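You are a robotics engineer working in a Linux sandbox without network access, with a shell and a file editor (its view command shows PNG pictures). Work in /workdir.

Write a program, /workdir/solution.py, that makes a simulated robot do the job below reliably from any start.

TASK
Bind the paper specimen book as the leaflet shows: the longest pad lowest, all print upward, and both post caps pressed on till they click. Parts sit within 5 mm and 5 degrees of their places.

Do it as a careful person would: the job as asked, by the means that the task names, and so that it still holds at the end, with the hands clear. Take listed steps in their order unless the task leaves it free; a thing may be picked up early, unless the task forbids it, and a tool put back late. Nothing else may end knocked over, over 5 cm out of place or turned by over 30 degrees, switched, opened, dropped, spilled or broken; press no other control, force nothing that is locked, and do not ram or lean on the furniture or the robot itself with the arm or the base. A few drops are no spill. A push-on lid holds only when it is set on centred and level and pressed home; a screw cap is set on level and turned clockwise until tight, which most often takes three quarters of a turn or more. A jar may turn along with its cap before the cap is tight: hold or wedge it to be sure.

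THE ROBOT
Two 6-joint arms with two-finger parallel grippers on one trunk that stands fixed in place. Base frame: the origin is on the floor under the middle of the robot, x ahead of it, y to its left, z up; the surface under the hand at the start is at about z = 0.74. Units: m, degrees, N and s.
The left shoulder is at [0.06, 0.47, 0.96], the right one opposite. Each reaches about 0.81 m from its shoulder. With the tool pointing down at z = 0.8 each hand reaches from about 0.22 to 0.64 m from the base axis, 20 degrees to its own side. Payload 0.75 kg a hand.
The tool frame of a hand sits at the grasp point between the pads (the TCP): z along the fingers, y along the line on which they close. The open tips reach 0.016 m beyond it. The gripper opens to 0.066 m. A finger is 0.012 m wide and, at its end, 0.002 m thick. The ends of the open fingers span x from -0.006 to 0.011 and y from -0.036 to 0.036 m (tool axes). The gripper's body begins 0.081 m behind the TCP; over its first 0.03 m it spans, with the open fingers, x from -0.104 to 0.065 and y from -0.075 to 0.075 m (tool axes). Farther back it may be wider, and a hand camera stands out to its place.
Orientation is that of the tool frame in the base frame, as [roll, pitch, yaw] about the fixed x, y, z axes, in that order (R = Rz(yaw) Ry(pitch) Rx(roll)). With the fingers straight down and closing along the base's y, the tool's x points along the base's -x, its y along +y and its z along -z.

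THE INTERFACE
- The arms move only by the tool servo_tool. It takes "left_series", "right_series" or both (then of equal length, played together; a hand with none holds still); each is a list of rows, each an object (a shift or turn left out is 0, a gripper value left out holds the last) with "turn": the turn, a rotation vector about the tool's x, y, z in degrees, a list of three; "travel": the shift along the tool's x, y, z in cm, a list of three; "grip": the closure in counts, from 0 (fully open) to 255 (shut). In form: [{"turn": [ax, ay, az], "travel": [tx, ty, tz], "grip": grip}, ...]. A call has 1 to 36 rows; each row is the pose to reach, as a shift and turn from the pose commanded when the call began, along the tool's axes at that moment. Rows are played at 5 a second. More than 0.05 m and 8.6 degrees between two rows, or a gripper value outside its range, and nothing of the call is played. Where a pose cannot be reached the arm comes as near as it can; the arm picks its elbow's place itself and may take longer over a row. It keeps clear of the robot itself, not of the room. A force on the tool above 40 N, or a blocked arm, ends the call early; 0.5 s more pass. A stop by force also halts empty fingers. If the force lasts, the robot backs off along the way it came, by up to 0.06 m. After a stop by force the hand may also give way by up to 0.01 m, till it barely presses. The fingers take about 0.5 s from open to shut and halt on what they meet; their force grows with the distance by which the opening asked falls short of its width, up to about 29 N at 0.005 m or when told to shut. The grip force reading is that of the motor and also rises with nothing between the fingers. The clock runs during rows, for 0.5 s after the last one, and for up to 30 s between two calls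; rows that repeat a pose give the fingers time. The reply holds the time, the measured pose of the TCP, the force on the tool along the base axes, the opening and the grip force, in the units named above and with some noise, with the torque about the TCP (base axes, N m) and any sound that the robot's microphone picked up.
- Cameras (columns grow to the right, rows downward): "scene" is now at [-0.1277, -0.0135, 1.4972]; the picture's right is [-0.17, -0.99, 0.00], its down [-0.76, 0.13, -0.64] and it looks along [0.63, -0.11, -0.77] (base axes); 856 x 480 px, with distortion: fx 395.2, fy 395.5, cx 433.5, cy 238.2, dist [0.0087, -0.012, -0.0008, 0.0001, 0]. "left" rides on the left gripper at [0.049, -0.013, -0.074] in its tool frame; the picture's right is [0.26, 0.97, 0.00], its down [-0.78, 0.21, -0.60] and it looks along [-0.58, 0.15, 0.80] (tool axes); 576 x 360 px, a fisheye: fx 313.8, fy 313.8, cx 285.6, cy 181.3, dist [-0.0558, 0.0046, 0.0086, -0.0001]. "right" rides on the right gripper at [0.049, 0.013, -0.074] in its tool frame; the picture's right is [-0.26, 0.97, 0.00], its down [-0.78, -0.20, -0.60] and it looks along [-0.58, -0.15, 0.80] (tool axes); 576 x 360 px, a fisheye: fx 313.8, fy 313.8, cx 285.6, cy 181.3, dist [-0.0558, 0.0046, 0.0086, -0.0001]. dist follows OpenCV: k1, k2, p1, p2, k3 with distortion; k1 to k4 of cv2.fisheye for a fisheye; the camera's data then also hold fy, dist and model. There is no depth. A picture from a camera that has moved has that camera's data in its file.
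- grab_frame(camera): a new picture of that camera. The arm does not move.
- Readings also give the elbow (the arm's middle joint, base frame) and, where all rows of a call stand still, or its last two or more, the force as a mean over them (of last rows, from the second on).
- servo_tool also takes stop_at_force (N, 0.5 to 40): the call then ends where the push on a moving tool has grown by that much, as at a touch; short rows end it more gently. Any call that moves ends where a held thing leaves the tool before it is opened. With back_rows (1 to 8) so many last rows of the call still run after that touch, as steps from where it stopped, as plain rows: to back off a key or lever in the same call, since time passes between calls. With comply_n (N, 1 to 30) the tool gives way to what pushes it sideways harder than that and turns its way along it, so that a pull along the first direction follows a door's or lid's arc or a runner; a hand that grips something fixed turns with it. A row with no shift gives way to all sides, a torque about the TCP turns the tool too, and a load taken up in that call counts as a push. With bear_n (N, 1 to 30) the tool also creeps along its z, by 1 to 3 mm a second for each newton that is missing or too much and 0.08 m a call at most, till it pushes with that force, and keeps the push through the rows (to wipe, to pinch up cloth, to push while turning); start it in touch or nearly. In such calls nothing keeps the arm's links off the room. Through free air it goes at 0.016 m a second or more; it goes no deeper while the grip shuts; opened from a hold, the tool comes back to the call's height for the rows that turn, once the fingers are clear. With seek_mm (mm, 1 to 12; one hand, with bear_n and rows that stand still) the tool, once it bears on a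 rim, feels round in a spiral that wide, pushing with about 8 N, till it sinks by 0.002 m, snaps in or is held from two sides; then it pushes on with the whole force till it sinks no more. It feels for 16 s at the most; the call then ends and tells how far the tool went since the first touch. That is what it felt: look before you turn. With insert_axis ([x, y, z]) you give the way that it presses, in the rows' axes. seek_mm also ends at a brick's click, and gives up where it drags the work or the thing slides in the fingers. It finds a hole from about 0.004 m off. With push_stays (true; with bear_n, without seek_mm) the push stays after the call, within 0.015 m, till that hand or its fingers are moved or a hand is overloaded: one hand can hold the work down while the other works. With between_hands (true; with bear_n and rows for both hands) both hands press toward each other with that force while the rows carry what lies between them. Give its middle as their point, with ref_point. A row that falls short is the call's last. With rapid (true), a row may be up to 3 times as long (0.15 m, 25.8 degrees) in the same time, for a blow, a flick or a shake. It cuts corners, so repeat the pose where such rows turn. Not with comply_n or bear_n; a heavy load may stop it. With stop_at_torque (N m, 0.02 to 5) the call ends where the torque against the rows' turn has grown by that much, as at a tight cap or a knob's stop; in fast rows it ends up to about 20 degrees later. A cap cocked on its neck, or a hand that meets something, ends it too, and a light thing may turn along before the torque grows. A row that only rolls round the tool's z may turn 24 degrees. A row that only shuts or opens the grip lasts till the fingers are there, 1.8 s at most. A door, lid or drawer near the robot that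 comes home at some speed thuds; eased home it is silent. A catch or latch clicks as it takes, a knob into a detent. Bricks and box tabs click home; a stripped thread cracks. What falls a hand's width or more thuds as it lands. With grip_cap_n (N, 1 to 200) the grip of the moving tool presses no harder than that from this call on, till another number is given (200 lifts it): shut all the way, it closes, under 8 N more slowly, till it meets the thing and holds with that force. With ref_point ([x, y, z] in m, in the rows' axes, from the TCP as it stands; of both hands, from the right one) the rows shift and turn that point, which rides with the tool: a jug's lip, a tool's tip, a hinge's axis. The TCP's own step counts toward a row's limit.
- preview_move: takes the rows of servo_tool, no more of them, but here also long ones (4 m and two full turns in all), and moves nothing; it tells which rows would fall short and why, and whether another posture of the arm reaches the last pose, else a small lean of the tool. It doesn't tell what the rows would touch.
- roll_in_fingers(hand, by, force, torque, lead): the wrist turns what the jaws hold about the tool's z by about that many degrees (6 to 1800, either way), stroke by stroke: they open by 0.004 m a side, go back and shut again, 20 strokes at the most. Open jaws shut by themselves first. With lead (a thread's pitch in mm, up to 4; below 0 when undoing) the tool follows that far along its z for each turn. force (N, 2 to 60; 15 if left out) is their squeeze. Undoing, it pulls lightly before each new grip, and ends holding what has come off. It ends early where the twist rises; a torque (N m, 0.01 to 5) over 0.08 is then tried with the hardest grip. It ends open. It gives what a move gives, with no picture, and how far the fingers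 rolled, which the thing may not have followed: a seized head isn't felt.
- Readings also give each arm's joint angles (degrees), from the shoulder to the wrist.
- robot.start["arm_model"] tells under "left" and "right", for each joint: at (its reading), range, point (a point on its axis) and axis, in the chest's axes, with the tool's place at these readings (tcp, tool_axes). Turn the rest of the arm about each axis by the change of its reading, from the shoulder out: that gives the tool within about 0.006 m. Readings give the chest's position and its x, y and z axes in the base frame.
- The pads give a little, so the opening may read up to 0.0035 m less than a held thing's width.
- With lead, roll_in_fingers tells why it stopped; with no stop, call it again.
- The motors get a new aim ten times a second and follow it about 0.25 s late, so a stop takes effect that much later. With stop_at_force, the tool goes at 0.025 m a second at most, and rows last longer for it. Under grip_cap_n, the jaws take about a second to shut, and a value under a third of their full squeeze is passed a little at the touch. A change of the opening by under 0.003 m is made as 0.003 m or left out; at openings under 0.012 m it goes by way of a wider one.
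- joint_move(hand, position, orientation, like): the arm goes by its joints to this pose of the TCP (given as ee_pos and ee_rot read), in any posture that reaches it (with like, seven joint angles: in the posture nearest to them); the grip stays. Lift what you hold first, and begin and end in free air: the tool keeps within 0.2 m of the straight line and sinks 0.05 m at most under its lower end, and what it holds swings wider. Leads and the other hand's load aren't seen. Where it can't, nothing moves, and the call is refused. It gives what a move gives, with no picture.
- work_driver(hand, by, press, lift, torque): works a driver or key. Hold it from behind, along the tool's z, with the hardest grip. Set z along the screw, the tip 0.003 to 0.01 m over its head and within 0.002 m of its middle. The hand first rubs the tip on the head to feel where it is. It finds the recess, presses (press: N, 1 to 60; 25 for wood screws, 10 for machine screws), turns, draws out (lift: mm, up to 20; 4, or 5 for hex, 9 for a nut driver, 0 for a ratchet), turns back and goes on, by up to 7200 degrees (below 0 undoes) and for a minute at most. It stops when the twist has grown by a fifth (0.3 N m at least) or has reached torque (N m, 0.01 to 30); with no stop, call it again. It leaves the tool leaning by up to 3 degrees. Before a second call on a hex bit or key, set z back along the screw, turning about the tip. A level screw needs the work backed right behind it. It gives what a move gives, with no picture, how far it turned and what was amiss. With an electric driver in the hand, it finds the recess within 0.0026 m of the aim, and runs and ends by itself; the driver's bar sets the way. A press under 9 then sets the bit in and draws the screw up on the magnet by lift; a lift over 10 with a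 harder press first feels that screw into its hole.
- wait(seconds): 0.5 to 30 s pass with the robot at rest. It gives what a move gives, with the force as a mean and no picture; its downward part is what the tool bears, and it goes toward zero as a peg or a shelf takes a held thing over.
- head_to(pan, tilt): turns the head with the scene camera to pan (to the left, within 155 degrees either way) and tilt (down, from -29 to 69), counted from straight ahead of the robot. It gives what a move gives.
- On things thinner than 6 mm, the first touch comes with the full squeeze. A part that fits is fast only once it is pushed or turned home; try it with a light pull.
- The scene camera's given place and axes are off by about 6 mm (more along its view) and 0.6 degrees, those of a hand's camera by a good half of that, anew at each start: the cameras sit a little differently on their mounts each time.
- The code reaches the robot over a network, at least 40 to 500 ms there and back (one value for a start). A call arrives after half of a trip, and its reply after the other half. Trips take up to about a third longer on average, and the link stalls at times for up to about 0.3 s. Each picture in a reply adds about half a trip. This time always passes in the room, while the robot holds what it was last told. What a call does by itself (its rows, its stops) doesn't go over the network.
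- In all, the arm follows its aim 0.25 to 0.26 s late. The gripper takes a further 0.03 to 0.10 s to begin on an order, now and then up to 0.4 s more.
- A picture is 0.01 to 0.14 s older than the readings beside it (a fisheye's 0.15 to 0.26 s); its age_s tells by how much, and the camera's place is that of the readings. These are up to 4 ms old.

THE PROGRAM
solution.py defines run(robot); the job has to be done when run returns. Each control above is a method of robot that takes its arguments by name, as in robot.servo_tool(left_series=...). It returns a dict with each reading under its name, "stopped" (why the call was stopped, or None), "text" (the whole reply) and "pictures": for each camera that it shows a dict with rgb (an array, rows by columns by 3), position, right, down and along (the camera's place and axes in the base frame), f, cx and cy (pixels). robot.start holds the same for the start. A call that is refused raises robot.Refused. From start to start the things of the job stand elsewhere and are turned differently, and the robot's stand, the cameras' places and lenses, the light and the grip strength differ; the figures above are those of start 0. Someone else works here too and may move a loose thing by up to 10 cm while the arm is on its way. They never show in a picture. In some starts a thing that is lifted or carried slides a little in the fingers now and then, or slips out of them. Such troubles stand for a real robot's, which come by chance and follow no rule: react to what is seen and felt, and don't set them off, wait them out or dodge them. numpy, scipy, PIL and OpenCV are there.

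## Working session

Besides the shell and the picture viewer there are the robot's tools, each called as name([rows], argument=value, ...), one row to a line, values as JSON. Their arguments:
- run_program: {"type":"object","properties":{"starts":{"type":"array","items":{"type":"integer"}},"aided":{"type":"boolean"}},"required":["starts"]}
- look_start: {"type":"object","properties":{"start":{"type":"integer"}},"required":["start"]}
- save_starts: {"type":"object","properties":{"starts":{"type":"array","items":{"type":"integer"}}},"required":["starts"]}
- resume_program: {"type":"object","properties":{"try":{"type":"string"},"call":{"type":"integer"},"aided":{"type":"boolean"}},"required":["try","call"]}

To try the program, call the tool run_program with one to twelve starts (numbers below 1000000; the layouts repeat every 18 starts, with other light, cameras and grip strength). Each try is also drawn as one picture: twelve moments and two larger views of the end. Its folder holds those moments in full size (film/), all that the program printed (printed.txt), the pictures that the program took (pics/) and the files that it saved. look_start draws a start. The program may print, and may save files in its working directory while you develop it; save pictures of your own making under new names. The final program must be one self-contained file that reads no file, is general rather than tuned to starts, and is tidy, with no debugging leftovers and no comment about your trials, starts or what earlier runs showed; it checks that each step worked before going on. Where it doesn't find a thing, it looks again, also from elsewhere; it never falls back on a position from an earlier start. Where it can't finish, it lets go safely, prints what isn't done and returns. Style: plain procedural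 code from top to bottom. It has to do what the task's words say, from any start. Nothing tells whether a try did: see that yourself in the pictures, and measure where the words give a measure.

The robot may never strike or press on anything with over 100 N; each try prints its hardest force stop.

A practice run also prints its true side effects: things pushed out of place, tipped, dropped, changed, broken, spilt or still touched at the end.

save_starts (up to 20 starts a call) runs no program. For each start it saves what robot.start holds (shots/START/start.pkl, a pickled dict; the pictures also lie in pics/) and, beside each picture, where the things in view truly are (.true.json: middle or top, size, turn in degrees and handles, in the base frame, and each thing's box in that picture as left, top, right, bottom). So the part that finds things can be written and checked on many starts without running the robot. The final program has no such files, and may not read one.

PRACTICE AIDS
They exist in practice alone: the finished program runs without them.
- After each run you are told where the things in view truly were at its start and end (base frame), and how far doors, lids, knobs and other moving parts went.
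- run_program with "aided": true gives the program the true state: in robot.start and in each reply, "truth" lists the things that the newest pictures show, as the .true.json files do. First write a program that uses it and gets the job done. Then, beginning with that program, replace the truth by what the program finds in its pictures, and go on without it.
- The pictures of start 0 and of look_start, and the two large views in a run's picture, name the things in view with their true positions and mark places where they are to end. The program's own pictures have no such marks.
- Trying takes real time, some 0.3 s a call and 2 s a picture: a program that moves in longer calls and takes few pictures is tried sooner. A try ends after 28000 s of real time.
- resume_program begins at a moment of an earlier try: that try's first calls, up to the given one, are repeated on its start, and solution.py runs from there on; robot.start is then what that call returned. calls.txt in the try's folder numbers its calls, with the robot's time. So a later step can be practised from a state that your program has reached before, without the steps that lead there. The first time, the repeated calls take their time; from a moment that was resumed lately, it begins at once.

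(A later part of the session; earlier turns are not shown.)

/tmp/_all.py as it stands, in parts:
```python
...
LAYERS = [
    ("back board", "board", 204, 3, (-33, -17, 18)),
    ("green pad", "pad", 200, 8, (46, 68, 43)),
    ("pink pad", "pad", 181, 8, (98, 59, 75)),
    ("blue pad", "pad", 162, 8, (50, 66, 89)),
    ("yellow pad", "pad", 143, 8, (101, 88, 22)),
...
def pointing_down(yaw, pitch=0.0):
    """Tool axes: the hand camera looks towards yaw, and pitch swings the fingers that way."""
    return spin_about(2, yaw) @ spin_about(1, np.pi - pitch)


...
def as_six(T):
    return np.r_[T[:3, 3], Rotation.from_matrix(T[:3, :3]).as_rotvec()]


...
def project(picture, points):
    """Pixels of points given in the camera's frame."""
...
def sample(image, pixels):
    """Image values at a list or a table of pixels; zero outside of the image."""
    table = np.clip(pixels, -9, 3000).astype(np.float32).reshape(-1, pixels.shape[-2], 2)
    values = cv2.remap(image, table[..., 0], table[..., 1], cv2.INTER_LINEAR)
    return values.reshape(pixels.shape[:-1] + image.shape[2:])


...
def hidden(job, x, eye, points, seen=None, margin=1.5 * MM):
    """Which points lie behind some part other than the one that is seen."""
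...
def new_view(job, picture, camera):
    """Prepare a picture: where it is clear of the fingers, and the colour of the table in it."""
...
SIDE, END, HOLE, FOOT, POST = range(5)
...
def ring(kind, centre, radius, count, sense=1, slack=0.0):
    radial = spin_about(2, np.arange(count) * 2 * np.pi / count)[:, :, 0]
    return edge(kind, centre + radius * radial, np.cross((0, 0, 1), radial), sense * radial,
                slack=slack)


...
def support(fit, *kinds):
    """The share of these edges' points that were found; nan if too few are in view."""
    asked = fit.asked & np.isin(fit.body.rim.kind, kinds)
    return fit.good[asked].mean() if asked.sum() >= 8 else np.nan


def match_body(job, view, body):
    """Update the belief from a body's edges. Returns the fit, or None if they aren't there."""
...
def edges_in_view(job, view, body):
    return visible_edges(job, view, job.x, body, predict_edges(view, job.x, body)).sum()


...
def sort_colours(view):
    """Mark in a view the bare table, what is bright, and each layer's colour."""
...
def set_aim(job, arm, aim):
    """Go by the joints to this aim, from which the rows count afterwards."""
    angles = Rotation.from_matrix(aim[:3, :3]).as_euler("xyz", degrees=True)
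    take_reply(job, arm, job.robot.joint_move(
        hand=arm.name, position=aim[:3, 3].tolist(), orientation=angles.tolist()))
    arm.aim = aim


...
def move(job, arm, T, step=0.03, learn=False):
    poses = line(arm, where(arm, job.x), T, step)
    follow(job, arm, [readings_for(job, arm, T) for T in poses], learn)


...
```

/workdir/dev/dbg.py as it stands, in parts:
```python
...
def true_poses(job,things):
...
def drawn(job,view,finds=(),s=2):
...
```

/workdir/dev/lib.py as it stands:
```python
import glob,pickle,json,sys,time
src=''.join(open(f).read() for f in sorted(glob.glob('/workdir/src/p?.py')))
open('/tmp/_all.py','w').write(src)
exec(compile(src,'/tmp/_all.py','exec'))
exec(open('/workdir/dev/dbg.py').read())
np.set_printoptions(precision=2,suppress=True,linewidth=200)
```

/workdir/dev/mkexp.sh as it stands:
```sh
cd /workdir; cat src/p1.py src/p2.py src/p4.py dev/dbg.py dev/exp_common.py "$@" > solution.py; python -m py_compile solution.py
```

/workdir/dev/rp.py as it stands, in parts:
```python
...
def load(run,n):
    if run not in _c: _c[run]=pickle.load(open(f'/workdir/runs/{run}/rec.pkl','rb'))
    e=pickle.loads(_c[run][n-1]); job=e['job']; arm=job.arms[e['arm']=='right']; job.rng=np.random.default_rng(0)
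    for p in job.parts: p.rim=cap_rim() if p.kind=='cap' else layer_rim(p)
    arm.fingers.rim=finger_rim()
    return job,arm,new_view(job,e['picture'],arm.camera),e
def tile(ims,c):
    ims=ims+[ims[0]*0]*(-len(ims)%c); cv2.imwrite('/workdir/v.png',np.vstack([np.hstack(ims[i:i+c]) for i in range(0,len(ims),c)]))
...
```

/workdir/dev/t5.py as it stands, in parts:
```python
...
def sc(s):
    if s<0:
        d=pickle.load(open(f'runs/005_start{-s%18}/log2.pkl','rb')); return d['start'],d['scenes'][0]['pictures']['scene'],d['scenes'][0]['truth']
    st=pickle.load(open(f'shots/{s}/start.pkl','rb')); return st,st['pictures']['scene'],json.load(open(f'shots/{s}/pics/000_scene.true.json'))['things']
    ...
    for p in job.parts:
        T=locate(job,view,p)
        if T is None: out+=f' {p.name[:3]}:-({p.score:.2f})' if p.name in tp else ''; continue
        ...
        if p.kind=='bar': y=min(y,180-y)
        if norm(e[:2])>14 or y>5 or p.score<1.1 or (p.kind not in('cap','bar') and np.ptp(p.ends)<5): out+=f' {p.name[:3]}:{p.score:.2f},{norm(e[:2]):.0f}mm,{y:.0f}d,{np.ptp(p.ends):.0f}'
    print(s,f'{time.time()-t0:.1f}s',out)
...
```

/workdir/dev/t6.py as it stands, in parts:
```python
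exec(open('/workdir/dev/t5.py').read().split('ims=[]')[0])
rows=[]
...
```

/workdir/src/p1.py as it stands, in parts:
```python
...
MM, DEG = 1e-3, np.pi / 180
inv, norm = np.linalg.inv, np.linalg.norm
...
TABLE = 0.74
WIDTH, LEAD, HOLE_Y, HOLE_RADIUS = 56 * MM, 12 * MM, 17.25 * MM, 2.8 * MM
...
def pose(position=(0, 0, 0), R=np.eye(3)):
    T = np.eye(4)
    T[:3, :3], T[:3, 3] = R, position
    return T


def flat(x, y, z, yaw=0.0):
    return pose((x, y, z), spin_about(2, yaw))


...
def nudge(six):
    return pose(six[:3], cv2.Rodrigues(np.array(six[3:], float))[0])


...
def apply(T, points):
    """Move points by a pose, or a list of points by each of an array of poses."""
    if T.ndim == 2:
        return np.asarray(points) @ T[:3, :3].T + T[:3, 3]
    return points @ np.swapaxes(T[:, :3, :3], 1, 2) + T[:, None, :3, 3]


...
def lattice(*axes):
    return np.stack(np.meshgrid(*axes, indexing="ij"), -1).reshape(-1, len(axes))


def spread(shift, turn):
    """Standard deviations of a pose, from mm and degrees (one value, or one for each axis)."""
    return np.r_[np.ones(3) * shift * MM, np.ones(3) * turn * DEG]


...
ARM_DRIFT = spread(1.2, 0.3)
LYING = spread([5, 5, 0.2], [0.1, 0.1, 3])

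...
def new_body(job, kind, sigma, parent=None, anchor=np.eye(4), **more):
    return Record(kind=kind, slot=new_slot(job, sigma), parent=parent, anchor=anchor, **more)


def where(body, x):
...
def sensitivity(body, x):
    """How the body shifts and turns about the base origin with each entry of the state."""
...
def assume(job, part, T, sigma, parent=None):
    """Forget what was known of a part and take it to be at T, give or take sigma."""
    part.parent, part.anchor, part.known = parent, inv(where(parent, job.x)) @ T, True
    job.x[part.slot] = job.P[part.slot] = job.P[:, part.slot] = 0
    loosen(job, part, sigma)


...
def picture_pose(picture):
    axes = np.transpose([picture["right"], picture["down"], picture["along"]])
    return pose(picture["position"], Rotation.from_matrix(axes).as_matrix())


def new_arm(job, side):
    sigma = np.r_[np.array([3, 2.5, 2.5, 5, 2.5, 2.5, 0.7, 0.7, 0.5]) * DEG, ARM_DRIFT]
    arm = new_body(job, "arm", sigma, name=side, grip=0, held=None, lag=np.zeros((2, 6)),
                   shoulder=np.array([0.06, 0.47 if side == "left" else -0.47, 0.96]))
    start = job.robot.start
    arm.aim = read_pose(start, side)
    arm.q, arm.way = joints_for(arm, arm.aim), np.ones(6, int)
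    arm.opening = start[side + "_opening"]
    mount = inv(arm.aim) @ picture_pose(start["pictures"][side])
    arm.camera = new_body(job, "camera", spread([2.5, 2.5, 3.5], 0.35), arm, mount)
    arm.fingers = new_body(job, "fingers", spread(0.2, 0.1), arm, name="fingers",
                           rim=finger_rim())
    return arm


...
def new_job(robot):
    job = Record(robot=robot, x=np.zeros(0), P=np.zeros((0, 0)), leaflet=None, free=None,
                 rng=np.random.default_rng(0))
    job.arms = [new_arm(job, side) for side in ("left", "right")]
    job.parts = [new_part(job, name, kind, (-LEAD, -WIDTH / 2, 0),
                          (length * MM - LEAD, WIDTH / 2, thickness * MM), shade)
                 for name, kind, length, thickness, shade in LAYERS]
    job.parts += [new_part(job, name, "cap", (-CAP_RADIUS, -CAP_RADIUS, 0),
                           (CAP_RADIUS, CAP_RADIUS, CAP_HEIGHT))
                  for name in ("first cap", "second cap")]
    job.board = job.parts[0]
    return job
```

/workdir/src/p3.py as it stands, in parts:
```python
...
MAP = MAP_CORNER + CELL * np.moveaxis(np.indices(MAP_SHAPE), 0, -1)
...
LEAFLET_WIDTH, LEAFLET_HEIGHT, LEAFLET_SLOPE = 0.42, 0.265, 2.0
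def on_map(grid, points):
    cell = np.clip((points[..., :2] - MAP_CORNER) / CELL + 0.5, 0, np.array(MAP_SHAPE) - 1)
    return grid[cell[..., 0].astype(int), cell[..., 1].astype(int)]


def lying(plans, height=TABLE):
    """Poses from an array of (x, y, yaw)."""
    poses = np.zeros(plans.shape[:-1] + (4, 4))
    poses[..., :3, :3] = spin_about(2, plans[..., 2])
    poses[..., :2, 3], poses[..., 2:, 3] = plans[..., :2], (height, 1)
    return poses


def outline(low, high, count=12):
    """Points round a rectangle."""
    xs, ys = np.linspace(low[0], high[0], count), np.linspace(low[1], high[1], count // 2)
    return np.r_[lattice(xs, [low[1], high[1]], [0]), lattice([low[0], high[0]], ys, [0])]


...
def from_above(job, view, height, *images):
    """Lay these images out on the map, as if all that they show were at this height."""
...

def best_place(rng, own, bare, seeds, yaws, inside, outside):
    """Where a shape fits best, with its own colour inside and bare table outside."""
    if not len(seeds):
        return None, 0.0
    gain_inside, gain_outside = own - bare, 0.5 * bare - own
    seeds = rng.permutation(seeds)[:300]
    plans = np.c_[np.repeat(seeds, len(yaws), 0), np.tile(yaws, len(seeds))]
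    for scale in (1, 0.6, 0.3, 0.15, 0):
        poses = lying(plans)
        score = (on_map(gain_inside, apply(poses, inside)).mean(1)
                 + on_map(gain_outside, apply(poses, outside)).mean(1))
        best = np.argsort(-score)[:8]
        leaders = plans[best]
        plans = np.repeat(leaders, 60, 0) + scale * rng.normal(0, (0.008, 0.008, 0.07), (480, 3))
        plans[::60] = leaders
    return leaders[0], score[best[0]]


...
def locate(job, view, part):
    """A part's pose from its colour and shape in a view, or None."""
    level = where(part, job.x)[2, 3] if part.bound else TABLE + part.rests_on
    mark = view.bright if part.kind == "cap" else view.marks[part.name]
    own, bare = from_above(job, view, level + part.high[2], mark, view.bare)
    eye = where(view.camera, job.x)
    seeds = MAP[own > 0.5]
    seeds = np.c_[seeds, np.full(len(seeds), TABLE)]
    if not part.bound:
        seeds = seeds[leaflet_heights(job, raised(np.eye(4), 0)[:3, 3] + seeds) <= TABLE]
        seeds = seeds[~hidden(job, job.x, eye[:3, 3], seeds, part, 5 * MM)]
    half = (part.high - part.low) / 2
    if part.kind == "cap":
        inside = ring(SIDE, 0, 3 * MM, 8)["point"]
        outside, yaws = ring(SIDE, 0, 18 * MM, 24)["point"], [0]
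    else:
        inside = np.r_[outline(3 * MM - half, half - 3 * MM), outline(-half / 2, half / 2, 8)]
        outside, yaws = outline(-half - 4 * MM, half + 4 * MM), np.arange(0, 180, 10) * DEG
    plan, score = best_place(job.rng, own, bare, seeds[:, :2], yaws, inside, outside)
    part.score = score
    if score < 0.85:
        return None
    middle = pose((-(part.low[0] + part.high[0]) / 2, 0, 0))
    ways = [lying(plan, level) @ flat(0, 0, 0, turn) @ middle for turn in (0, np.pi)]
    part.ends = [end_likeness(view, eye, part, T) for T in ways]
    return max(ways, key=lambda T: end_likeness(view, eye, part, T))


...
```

View /workdir/v.png

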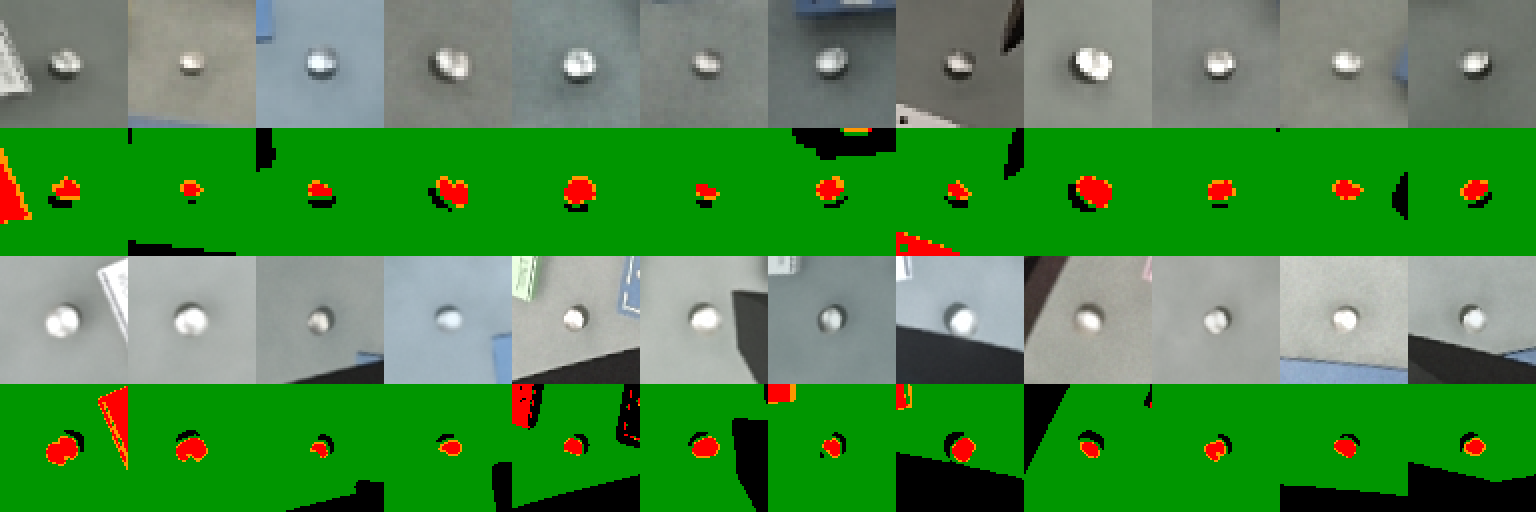

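```bash
cd /workdir; python - <<'E'
p='/workdir/src/p3.py'; s=open(p).read()
a=s.index('def best_place'); 
s=s[:a]+'''def best_place(rng, seeds, yaws, *terms):
    """The (x, y, yaw) at which each set of points gathers the most from its map, and that sum."""
    if not len(seeds):
        return None, 0.0
    seeds = rng.permutation(seeds)[:300, :2]
    plans = np.c_[np.repeat(seeds, len(yaws), 0), np.tile(yaws, len(seeds))]
    for scale in (1, 0.6, 0.3, 0.15, 0):
        score = sum(on_map(gain, apply(lying(plans), points)).mean(1) for gain, points in terms)
        leaders = plans[np.argsort(-score)[:8]]
        plans = np.repeat(leaders, 60, 0) + scale * rng.normal(0, (0.008, 0.008, 0.07), (480, 3))
        plans[::60] = leaders
    return leaders[0], score.max()


def leaflet_heights(job, points):
    local = apply(inv(job.leaflet), points)
    rise = np.clip(local[..., 0] * LEAFLET_SLOPE, 0, LEAFLET_HEIGHT)
    return TABLE + rise * (np.abs(local[..., 1]) < LEAFLET_WIDTH / 2 + 0.01)


def locate_leaflet(job, view):
    """The pose of the middle of the leaflet's foot, with x pointing behind it, or None."""
    bright, bare = from_above(job, view, TABLE, view.bright, view.bare)
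    seeds = MAP[(bright > 0.5) & (np.roll(bare, 4, 0) > 0.5) & (MAP[..., 0] > 0.5)]
    across = np.linspace(-0.5, 0.5, 40) * (LEAFLET_WIDTH - 0.01)
    around = np.r_[lattice([-0.003, -0.012], across, [0]),
                   lattice([0.003, 0.006], np.array([-0.52, 0.52]) * LEAFLET_WIDTH, [0])]
    plan, score = best_place(
        job.rng, seeds, np.arange(-30, 31, 3) * DEG, (0.5 * bare - bright, around),
        (np.maximum(bright, 0.6 - bare), lattice([0.003, 0.012, 0.02], across, [0])))
    return lying(plan) if score > 0.9 else None


def end_likeness(view, eye, part, T):
    """How much the picture looks as if the part's holes, or its posts, were where T puts them."""
    grey = view.rgb.mean(2)
    size = 2 * int(8 * MM * view.picture["f"] / norm(eye[:3, 3] - T[:3, 3])) + 3
    detail = np.abs(grey - cv2.medianBlur(np.uint8(grey), size))

    def seen(*axes):
        return sample(detail, project(view.picture, apply(inv(eye) @ T, lattice(*axes))))

    near = np.arange(-3, 3.1, 1.5) * MM
    if part.kind == "board":
        return max(seen([dx], [dy - HOLE_Y, dy + HOLE_Y], np.arange(10, 66, 4) * MM).mean()
                   for dx in 2 * near for dy in 2 * near)
    holes = sum(seen(near, near + sign * HOLE_Y, [part.high[2]]).max() for sign in (-1, 1))
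    return holes / 2 - 2 * seen(2 * near, 2 * near, [part.high[2]]).mean()


def end_for_end(part):
    return flat(part.low[0] + part.high[0], 0, 0, np.pi)


def locate(job, view, part, level):
    """The pose of a part that lies at this level, from its colour and shape, or None."""
    own, bare = from_above(job, view, level + part.high[2],
                           view.marks.get(part.name, view.bright), view.bare & ~view.bright)
    eye, half = where(view.camera, job.x), (part.high - part.low) / 2
    seeds = np.c_[MAP[own > 0.5], np.full((own > 0.5).sum(), TABLE)]
    seeds = seeds[leaflet_heights(job, seeds + (0.01, 0, 0)) <= TABLE]
    if not part.bound:
        seeds = seeds[~hidden(job, job.x, eye[:3, 3], seeds, part, 5 * MM)]
    if part.kind == "cap":
        plan, score = best_place(job.rng, seeds, [0], (own, ring(SIDE, 0, 2.5 * MM, 8)["point"]),
                                 (1.5 * bare - 1, ring(SIDE, 0, 18 * MM, 24)["point"]))
    else:
        inside = np.r_[outline(2 * MM - half, half - 2 * MM), outline(-half / 2, half / 2, 8)]
        plan, score = best_place(job.rng, seeds, np.arange(0, 180, 10) * DEG, (own - bare, inside),
                                 (0.5 * bare - own, outline(-half - 3 * MM, half + 3 * MM)))
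    part.score = score
    if score < 0.8:
        return None
    T = lying(plan, level) @ pose((-(part.low[0] + part.high[0]) / 2, 0, 0))
    return max(T, T @ end_for_end(part), key=lambda way: end_likeness(view, eye, part, way))


def seen_at(job, view, part, T):
    """Take a part to lie where a view shows it, so that it shares the error of that camera."""
    assume(job, part, T, LYING)
    ray = T[:3, 3] - where(view.camera, job.x)[:3, 3]
    motion = sensitivity(view.camera, job.x)
    shift = motion[:3] + np.cross(motion[3:].T, T[:3, 3]).T
    link = np.eye(len(job.x))
    link[part.slot[:3]] += T[:3, :3].T @ (shift - np.outer(ray, shift[2]) / ray[2])
    job.P = link @ job.P @ link.T


def bare_table(job, view):
    """The map of the largest even stretch of the table's colour."""
    change = cv2.morphologyEx(view.scaled[1], cv2.MORPH_GRADIENT, np.ones((3, 3))).max(2)
    bare = from_above(job, view, TABLE, view.bare & (change < 12))[0] > 0.9
    _, labels, sizes, _ = cv2.connectedComponentsWithStats(np.uint8(bare), connectivity=4)
    return labels == 1 + sizes[1:, cv2.CC_STAT_AREA].argmax()


'''
open(p,'w').write(s)
p='/workdir/src/p1.py'; s=open(p).read()
s=s.replace('''    job.board = job.parts[0]
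''','''    job.board = job.parts[0]
    job.head = new_body(job, "camera", spread(6, 0.6))
''').replace("LYING = spread([5, 5, 0.2], [0.1, 0.1, 3])","LYING = spread([4, 4, 0.2], [0.1, 0.1, 3])")
open(p,'w').write(s)
p='/workdir/dev/t5.py'; s=open(p).read()
s=s.replace("locate(job,view,p)","locate(job,view,p,TABLE+p.rests_on)").replace(" or (p.kind not in('cap','bar') and np.ptp(p.ends)<5)","").replace(",{np.ptp(p.ends):.0f}","").replace("norm(e[:2])>14 or y>5 or p.score<1.1","norm(e[:2])>40 or y>6 or p.score<1.0")
open(p,'w').write(s)
E
python dev/t5.py "[-18,-7,-13]+list(range(36))" -18 -13 4 5 8 9 | awk '{printf "%s | ", $0}'
cat > dev/t7.py <<'E'
exec(open('/workdir/dev/t5.py').read().split('ims=[]')[0])
ims=[]
for s in eval(sys.argv[1]):
    st,pic,tr=sc(s); job=new_job(Record(start=st)); tp=true_poses(job,tr); job.head.anchor=picture_pose(pic)
    view=new_view(job,pic,job.head)
    for p in job.parts[:9]:
        if p.name in tp: seen_at(job,view,p,tp[p.name]@nudge(np.random.randn(6)*LYING*.7))
    for arm in job.arms:
        x0,P0=job.x.copy(),job.P.copy(); t0=time.time()
        view=new_view(job,st['pictures'][arm.name],arm.camera); fits=[match_body(job,view,arm.fingers)]
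        todo=[p for p in job.parts if p.known]; out=''
        for again in range(2):
          for p in sorted(todo,key=lambda p:-edges_in_view(job,view,p)):
            n=edges_in_view(job,view,p)
            if n<30: continue
            f=match_body(job,view,p); fits.append(f)
            if f: todo=[t for t in todo if t is not p]
            out+=f' {p.name[:2]}'+(f'{support(f,0,1)*10:.0f}' if f else '-')
        bad=[p.name[:2] for p in todo if edges_in_view(job,view,p)>50]
        d=job.x-x0; m=d@np.linalg.solve(P0,d)
        if bad or m>25 or '-' in out: print(s,arm.name,out,bad,f'{m:.0f} {time.time()-t0:.1f}s')
        if bad and len(ims)<6: ims.append(drawn(job,view,[f for f in fits if f],1))
        job.x,job.P=x0,P0
ims+=[ims[0]*0]*6
cv2.imwrite('v2.png',np.vstack([np.hstack(ims[i:i+3]) for i in (0,3)]))
E
echo; python dev/t7.py "range(36)"
```

```text
-18 1.4s  | -7 1.4s  yel:0.88,4mm,4d | -13 1.3s  fir:1.50,125mm,0d | 0 1.3s [ 92. 104.] yel:0.84,9mm,1d | 1 1.2s  blu:-(0.68) yel:0.96,9mm,1d spi:0.85,7mm,8d | 2 1.3s  blu:-(0.76) yel:0.85,125mm,179d | 3 1.2s  pin:0.94,17mm,1d blu:-(0.67) yel:-(0.76) ora:0.92,12mm,2d spi:0.87,9mm,12d | 4 1.2s  gre:0.95,23mm,1d blu:0.99,21mm,0d yel:-(0.73) spi:0.95,18mm,2d sec:1.50,429mm,0d | 5 1.5s [77.  6.] | 6 1.2s  yel:0.96,2mm,0d | 7 1.3s  yel:0.82,4mm,4d fro:0.99,6mm,0d | 8 1.4s  yel:0.88,138mm,179d spi:0.86,23mm,1d | 9 1.2s [98. -3.] blu:-(0.76) yel:0.93,11mm,0d | 10 1.3s  blu:0.94,130mm,178d yel:-(0.76) ora:-(0.79) | 11 1.4s [ 97. -13.] blu:0.86,9mm,1d yel:0.86,14mm,0d ora:0.99,11mm,1d | 12 1.2s [85. -6.] blu:-(0.71) yel:0.84,13mm,0d ora:0.87,17mm,3d fro:-(0.59) spi:0.96,7mm,1d | 13 1.3s [ 94. -11.] yel:0.93,3mm,0d fir:1.50,121mm,0d | 14 1.4s  ora:0.90,13mm,2d whi:0.91,401mm,70d | 15 1.4s  blu:0.98,11mm,0d ora:1.00,11mm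,1d fro:0.93,14mm,2d spi:0.90,13mm,10d | 16 1.2s  blu:-(0.62) yel:-(0.70) ora:0.88,9mm,2d whi:0.88,11mm,0d | 17 1.3s  pin:0.97,12mm,1d yel:-(0.69) ora:0.96,12mm,3d fro:0.96,8mm,2d spi:0.97,9mm,1d | 18 1.3s [95. 21.] yel:0.86,115mm,179d spi:1.00,6mm,1d | 19 1.3s  blu:-(0.69) yel:0.83,5mm,4d spi:0.96,5mm,18d | 20 1.2s  blu:-(0.79) yel:-(0.76) ora:-(0.48) fro:0.93,6mm,4d | 21 1.4s  yel:0.97,10mm,0d spi:1.11,14mm,6d | 22 1.3s [83. -2.] yel:-(0.76) ora:1.00,14mm,1d fro:0.91,12mm,2d spi:0.87,12mm,19d | 23 1.5s [93. -6.] yel:0.87,4mm,0d | 24 1.2s  | 25 1.3s NOLEAF  fro:0.93,4mm,0d | 26 1.3s [88. 11.] yel:0.83,13mm,1d | 27 1.3s [ 89. -14.] | 28 1.1s  blu:-(0.70) yel:-(0.77) ora:0.85,9mm,1d | 29 1.1s [94.  1.] blu:0.88,3mm,2d yel:-(0.76) ora:0.95,9mm,1d fro:0.95,4mm,3d spi:1.04,3mm,7d fir:1.50,558mm,0d | 30 1.1s  bac:-(0.72) pin:0.85,25mm,0d blu:-(0.35) yel:-(0.70) ora:-(0.72) whi:0.87,67mm,179d fro:0.91,22mm,3d spi:0.89,20mm,1d | 31 1.3s  bac:0.95,17mm,1d pin:0.84,22mm,1d blu:-(0.74) yel:-(0.68) ora:0.81,17mm,1d fro:0.99,14mm,1d spi:-(0.47) sec:1.24,434mm,0d | 32 1.4s [ 92. -16.] ora:0.96,6mm,1d | 33 1.3s  blu:-(0.77) yel:0.93,16mm,1d ora:0.83,16mm,1d spi:0.92,10mm,21d | 34 1.3s  yel:-(0.55) whi:-(0.68) | 35 1.4s  blu:-(0.32) yel:0.98,26mm,1d | 
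8 left  or10 ye10 ba- pi10 fr10 ba- ['ba'] 12 0.5s
11 right  bl9 fr- gr8 sp10 pi9 fr10 wh7 [] 31 0.6s
22 right  ba9 gr10 bl10 pi10 sp10 wh10 ye- ye- [] 13 0.6s
24 right  ba- gr10 wh9 bl10 pi6 fr10 sp10 ba- ['ba'] 24 0.4s
29 right  bl9 fr7 gr10 wh10 sp- pi- pi- sp- [] 27 0.4s
31 left  ba- pi10 ye10 or10 wh10 fr10 ba10 [] 23 0.4s
33 left  ba10 or10 wh10 fr10 ye10 sp10 gr- gr- [] 12 0.4s
34 right  wh10 ba10 gr10 sp10 bl10 fr10 or10 [] 28 0.3s
```

```bash
cd /workdir; cat > dev/t8.py <<'E'
exec(open('/workdir/dev/t5.py').read().split('ims=[]')[0])
ims=[]
for s in eval(sys.argv[1]):
    st,pic,tr=sc(s); job=new_job(Record(start=st)); job.head.anchor=picture_pose(pic); view=new_view(job,pic,job.head); sort_colours(view)
    m=np.zeros(view.rgb.shape,np.uint8); m[view.bare]=(70,70,70)
    for l in LAYERS: m[view.marks[l[0]]]=np.clip(np.array(l[4])*1.5+110,0,255)
    f=lambda im:cv2.resize(im[150:370,200:680,::-1],None,fx=1.6,fy=1.6,interpolation=0)
    ims.append(np.hstack([f(pic['rgb']),f(m)]))
cv2.imwrite('v.png',np.vstack(ims))
E
python dev/t8.py "[-7,19,33]"
```

```text
(no output)
```

View /workdir/v.png

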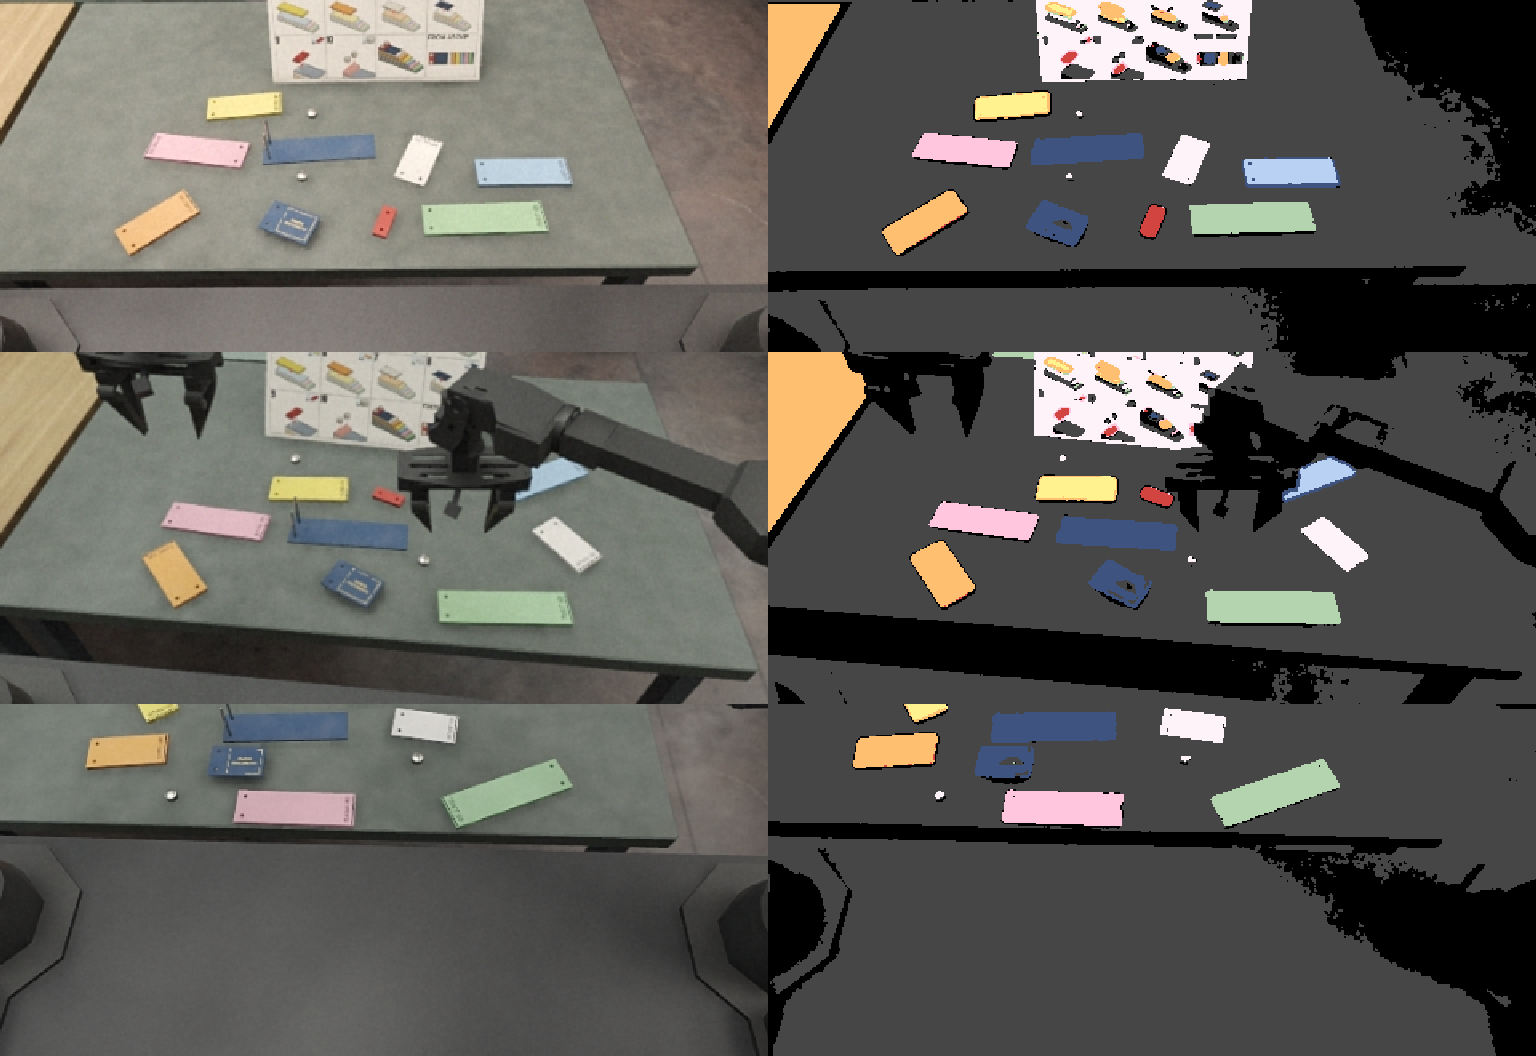

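```bash
cd /workdir; python - <<'E'
p='/workdir/src/p3.py'; s=open(p).read()
s=s.replace('''        inside = np.r_[outline(2 * MM - half, half - 2 * MM), outline(-half / 2, half / 2, 8)]
        plan, score = best_place(job.rng, seeds, np.arange(0, 180, 10) * DEG, (own - bare, inside),
                                 (0.5 * bare - own, outline(-half - 3 * MM, half + 3 * MM)))
''','''        inside = np.concatenate([outline(-half - d * MM, half + d * MM) for d in (0, -8)])
        outside = np.concatenate([outline(-half - d * MM, half + d * MM) for d in (4, 9)])
        plan, score = best_place(job.rng, seeds, np.arange(0, 180, 10) * DEG,
                                 (own - bare, inside), (0.5 * bare - own, outside))
''').replace("if score < 0.8:\n        return None\n    T","if score < 0.85:\n        return None\n    T")
open(p,'w').write(s)
E
python dev/t5.py "[-18,-7,-13]+list(range(36))" -18 -13 4 5 8 9 | awk '{$2="";printf "%s | ", $0}'
```

```text
-18  | -7  | -13  fir:1.50,122mm,0d sec:1.50,456mm,0d | 0  [ 92. 104.] yel:0.96,10mm,2d | 1  blu:-(0.61) | 2  blu:-(0.60) yel:0.87,127mm,179d | 3  blu:-(0.67) | 4  gre:-(0.80) blu:0.96,21mm,1d yel:-(0.78) whi:0.88,16mm,4d sec:1.50,428mm,0d | 5  [77. 6.] | 6  | 7  | 8  yel:1.02,138mm,180d spi:-(0.76) | 9  [98. -3.] blu:-(0.72) spi:1.32,9mm,6d | 10  blu:-(0.75) sec:1.50,649mm,0d | 11  [ 97. -13.] blu:-(0.81) fro:0.98,11mm,2d | 12  [85. -6.] blu:-(0.71) sec:1.49,578mm,0d | 13  [ 94. -11.] blu:0.92,8mm,3d fro:0.98,7mm,0d fir:1.50,122mm,0d sec:1.48,306mm,0d | 14  ora:-(0.85) whi:-(0.63) | 15  blu:0.96,10mm,1d | 16  blu:-(0.65) whi:-(0.70) | 17  blu:0.99,13mm,0d | 18  [95. 21.] yel:-(0.84) | 19  blu:-(0.68) | 20  blu:-(0.80) yel:-(0.84) ora:-(0.39) | 21  | 22  [83. -2.] ora:-(0.59) fro:0.85,13mm,4d | 23  [93. -6.] yel:1.00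,4mm,0d | 24  | 25  NOLEAF fro:-(0.75) | 26  [88. 11.] yel:0.99,8mm,0d | 27  [ 89. -14.] fro:-(0.82) | 28  blu:-(0.83) | 29  [94. 1.] blu:-(0.83) fro:0.94,68mm,179d fir:1.50,559mm,0d sec:1.49,424mm,0d | 30  bac:-(0.80) blu:-(0.41) yel:0.95,30mm,0d whi:-(0.69) fro:1.07,231mm,3d | 31  blu:-(0.62) spi:-(0.54) sec:1.24,435mm,0d | 32  [ 92. -16.] ora:0.99,6mm,0d | 33  blu:0.85,9mm,1d | 34  yel:0.92,10mm,1d whi:-(0.67) | 35  blu:-(0.30) | 
```

```bash
cd /workdir; cat > dev/e6.py <<'E'
def run(robot):
    job=new_job(robot); arm=job.arms[1]; out=open('log.txt','w')
    for a in job.arms: T=pose((0.28,np.sign(a.shoulder[1])*0.55,1.05),pointing_down(0)); set_aim(job,a,T)
    robot.head_to(pan=0,tilt=50); pics=[robot.grab_frame(camera='scene')]
    first=True
    for y in (-0.25,-0.03):
      for yaw in (0,90,-90,170):
        for z in (0.757,0.77,0.79):
            ok=[]
            for x in np.arange(0.30,0.14,-0.01):
                st=as_six(inv(arm.aim)@pose((x,y,z),pointing_down(yaw*DEG)))
                r=robot.preview_move(right_series=[{'travel':(100*st[:3]).tolist(),'turn':(st[3:]/DEG).tolist()}])
                t=r['text']
                if first: print(t[:600],file=out); first=False; good=t
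                if t!=good: print(y,yaw,z,round(x,2),t[:300].replace('\n',' '),file=out); break
    for T in (pose((0.33,-0.25,0.95),pointing_down(170*DEG+0.68)),pose((0.3,-0.25,0.86),pointing_down(170*DEG+0.68)),pose((0.3,-0.25,0.9),pointing_down(130*DEG))):
        move(job,arm,T); pics.append(robot.grab_frame(camera='right'))
    pics.append(robot.grab_frame(camera='scene'))
    pickle.dump(pics,open('pics.pkl','wb'))
E
sh dev/mkexp.sh dev/e6.py
```

```text
(no output)
```

run_program(starts=[5], aided=true)

```text
start 5: the program ran to its end; ended at 50 s after 218 calls; force stops 0; side effects: none; picture: runs/012_start5/film.png
truly, at the start (base frame, m): back board middle [0.535, -0.193, 0.775], turned 102.0 degrees; green paper pad middle [0.338, -0.432, 0.744], turned -116.0 degrees; pink paper pad middle [0.399, 0.039, 0.744], turned -93.0 degrees; blue paper pad middle [0.551, -0.537, 0.744], turned -71.0 degrees; yellow paper pad middle [0.524, 0.064, 0.744], turned 157.0 degrees; orange paper pad middle [0.272, 0.001, 0.744], turned -35.0 degrees; white paper pad middle [0.431, -0.181, 0.744], turned -92.0 degrees; front cover middle [0.256, -0.206, 0.753], turned -97.0 degrees; spine bar middle [0.341, -0.274, 0.744], turned 104.0 degrees; post cap middle [0.318, -0.227, 0.746], turned -111.0 degrees; post cap middle [0.328, -0.164, 0.746], turned -18.0 degrees; specimen book leaflet middle [0.714, -0.157, 0.873], turned -90.0 degrees
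truly, at the end (base frame, m): back board middle [0.535, -0.193, 0.775], turned 102.0 degrees; green paper pad middle [0.338, -0.432, 0.744], turned -116.0 degrees; pink paper pad middle [0.399, 0.039, 0.744], turned -93.0 degrees; blue paper pad middle [0.551, -0.537, 0.744], turned -71.0 degrees; yellow paper pad middle [0.524, 0.064, 0.744], turned 157.0 degrees; orange paper pad middle [0.272, 0.001, 0.744], turned -35.0 degrees; white paper pad middle [0.431, -0.181, 0.744], turned -92.0 degrees; front cover middle [0.256, -0.206, 0.753], turned -97.0 degrees; spine bar middle [0.341, -0.274, 0.744], turned 104.0 degrees; post cap middle [0.318, -0.227, 0.746], turned -111.0 degrees; post cap middle [0.328, -0.164, 0.746], turned -18.0 degrees; orange tier card middle [0.376, 0.805, 0.793], turned -90.0 degrees; yellow tier card middle [0.328, 0.805, 0.781], turned -90.0 degrees; red tier card middle [0.424, 0.805, 0.804], turned -90.0 degrees; header card middle [0.472, 0.805, 0.818], turned -90.0 degrees; grooved card holder middle [0.4, 0.805, 0.753], turned -90.0 degrees
```

```bash
cd /workdir; cut -c1-260 runs/012_start5/log.txt | head -20; python - <<'E'
import pickle,cv2,numpy as np
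P=pickle.load(open('runs/012_start5/pics.pkl','rb')); ims=[list(p['pictures'].values())[0]['rgb'][...,::-1] for p in P]
cv2.imwrite('v.png',np.vstack([np.hstack(ims[1:4])[:,:1712],np.hstack([ims[0],ims[4]])]))
E
```

```text
every row is in reach
-0.25 0 0.757 0.23 right hand would fall short: row 1 (row 1: the arm would meet the robot's body; short by 0.015 m and 0.0 degrees; no clear posture reaches the last pose from here; it does with the tool turned by [-11.0, 11.0, 0.0] degrees about the base axe
-0.25 0 0.77 0.2 right hand would fall short: row 1 (row 1: the arm would meet the robot's body; short by 0.025 m and 0.0 degrees; no clear posture reaches the last pose from here; it does with the tool turned by [-11.0, 11.0, 0.0] degrees about the base axes)
-0.25 0 0.79 0.2 right hand would fall short: row 1 (row 1: the arm would meet the robot's body; short by 0.006 m and 0.0 degrees; no clear posture reaches the last pose from here; it does with the tool turned by [-11.0, 11.0, 0.0] degrees about the base axes)
-0.25 90 0.757 0.25 right hand would fall short: row 1 (row 1: the arm would meet the robot's body; short by 0.011 m and 2.0 degrees; no clear posture reaches the last pose from here; it does with the tool turned by [-11.0, 11.0, 0.0] degrees about the base ax
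-0.25 90 0.77 0.23 right hand would fall short: row 1 (row 1: the arm would meet the robot's body; short by 0.049 m and 11.0 degrees; no clear posture reaches the last pose from here; it does with the tool turned by [-11.0, 11.0, 0.0] degrees about the base ax
-0.25 90 0.79 0.23 right hand would fall short: row 1 (row 1: the arm would meet the robot's body; short by 0.029 m and 6.0 degrees; no clear posture reaches the last pose from here; it does with the tool turned by [-11.0, 11.0, 0.0] degrees about the base axe
-0.25 -90 0.757 0.25 right hand would fall short: row 1 (row 1: the arm would meet the robot's body; short by 0.011 m and 2.0 degrees; no clear posture reaches the last pose from here; it does with the tool turned by [0.0, 15.0, 0.0] degrees about the base axe
-0.25 -90 0.77 0.23 right hand would fall short: row 1 (row 1: the arm would meet the robot's body; short by 0.048 m and 10.0 degrees; no clear posture reaches the last pose from here; it does with the tool turned by [0.0, 15.0, 0.0] degrees about the base axe
-0.25 -90 0.79 0.23 right hand would fall short: row 1 (row 1: the arm would meet the robot's body; short by 0.027 m and 6.0 degrees; no clear posture reaches the last pose from here; it does with the tool turned by [0.0, 15.0, 0.0] degrees about the base axes
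-0.25 170 0.757 0.22 right hand would fall short: row 1 (row 1: the arm would meet the robot's body; short by 0.045 m and 18.0 degrees; another posture of the arm reaches the last pose)
-0.25 170 0.77 0.21 right hand would fall short: row 1 (row 1: the arm would meet the robot's body; short by 0.058 m and 24.0 degrees; no clear posture reaches the last pose from here; it does with the tool turned by [-9.0, 12.0, 0.0] degrees about the base ax
-0.25 170 0.79 0.21 right hand would fall short: row 1 (row 1: the arm would meet the robot's body; short by 0.022 m and 10.0 degrees; no clear posture reaches the last pose from here; it does with the tool turned by [-15.0, 3.0, 0.0] degrees about the base ax
-0.03 0 0.757 0.23 right hand would fall short: row 1 (row 1: the arm would meet the robot's body; short by 0.02 m and 0.0 degrees; no clear posture reaches the last pose from here; it does with the tool turned by [-11.0, 11.0, 0.0] degrees about the base axes
-0.03 0 0.77 0.2 right hand would fall short: row 1 (row 1: the arm would meet the robot's body; short by 0.042 m and 0.0 degrees; no clear posture reaches the last pose from here; it does with the tool turned by [-11.0, 11.0, 0.0] degrees about the base axes)
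-0.03 0 0.79 0.2 right hand would fall short: row 1 (row 1: the arm would meet the robot's body; short by 0.009 m and 0.0 degrees; no clear posture reaches the last pose from here; it does with the tool turned by [-11.0, 11.0, 0.0] degrees about the base axes)
-0.03 90 0.757 0.25 right hand would fall short: row 1 (row 1: the arm would meet the robot's body; short by 0.014 m and 2.0 degrees; no clear posture reaches the last pose from here; it does with the tool turned by [-11.0, 11.0, 0.0] degrees about the base ax
-0.03 90 0.77 0.23 right hand would fall short: row 1 (row 1: the arm would meet the robot's body; short by 0.073 m and 12.0 degrees; no clear posture reaches the last pose from here; it does with the tool turned by [-11.0, 11.0, 0.0] degrees about the base ax
-0.03 90 0.79 0.23 right hand would fall short: row 1 (row 1: the arm would meet the robot's body; short by 0.043 m and 7.0 degrees; no clear posture reaches the last pose from here; it does with the tool turned by [-11.0, 11.0, 0.0] degrees about the base axe
-0.03 -90 0.757 0.25 right hand would fall short: row 1 (row 1: the arm would meet the robot's body; short by 0.014 m and 2.0 degrees; no clear posture reaches the last pose from here; it does with the tool turned by [0.0, 15.0, 0.0] degrees about the base axe
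```

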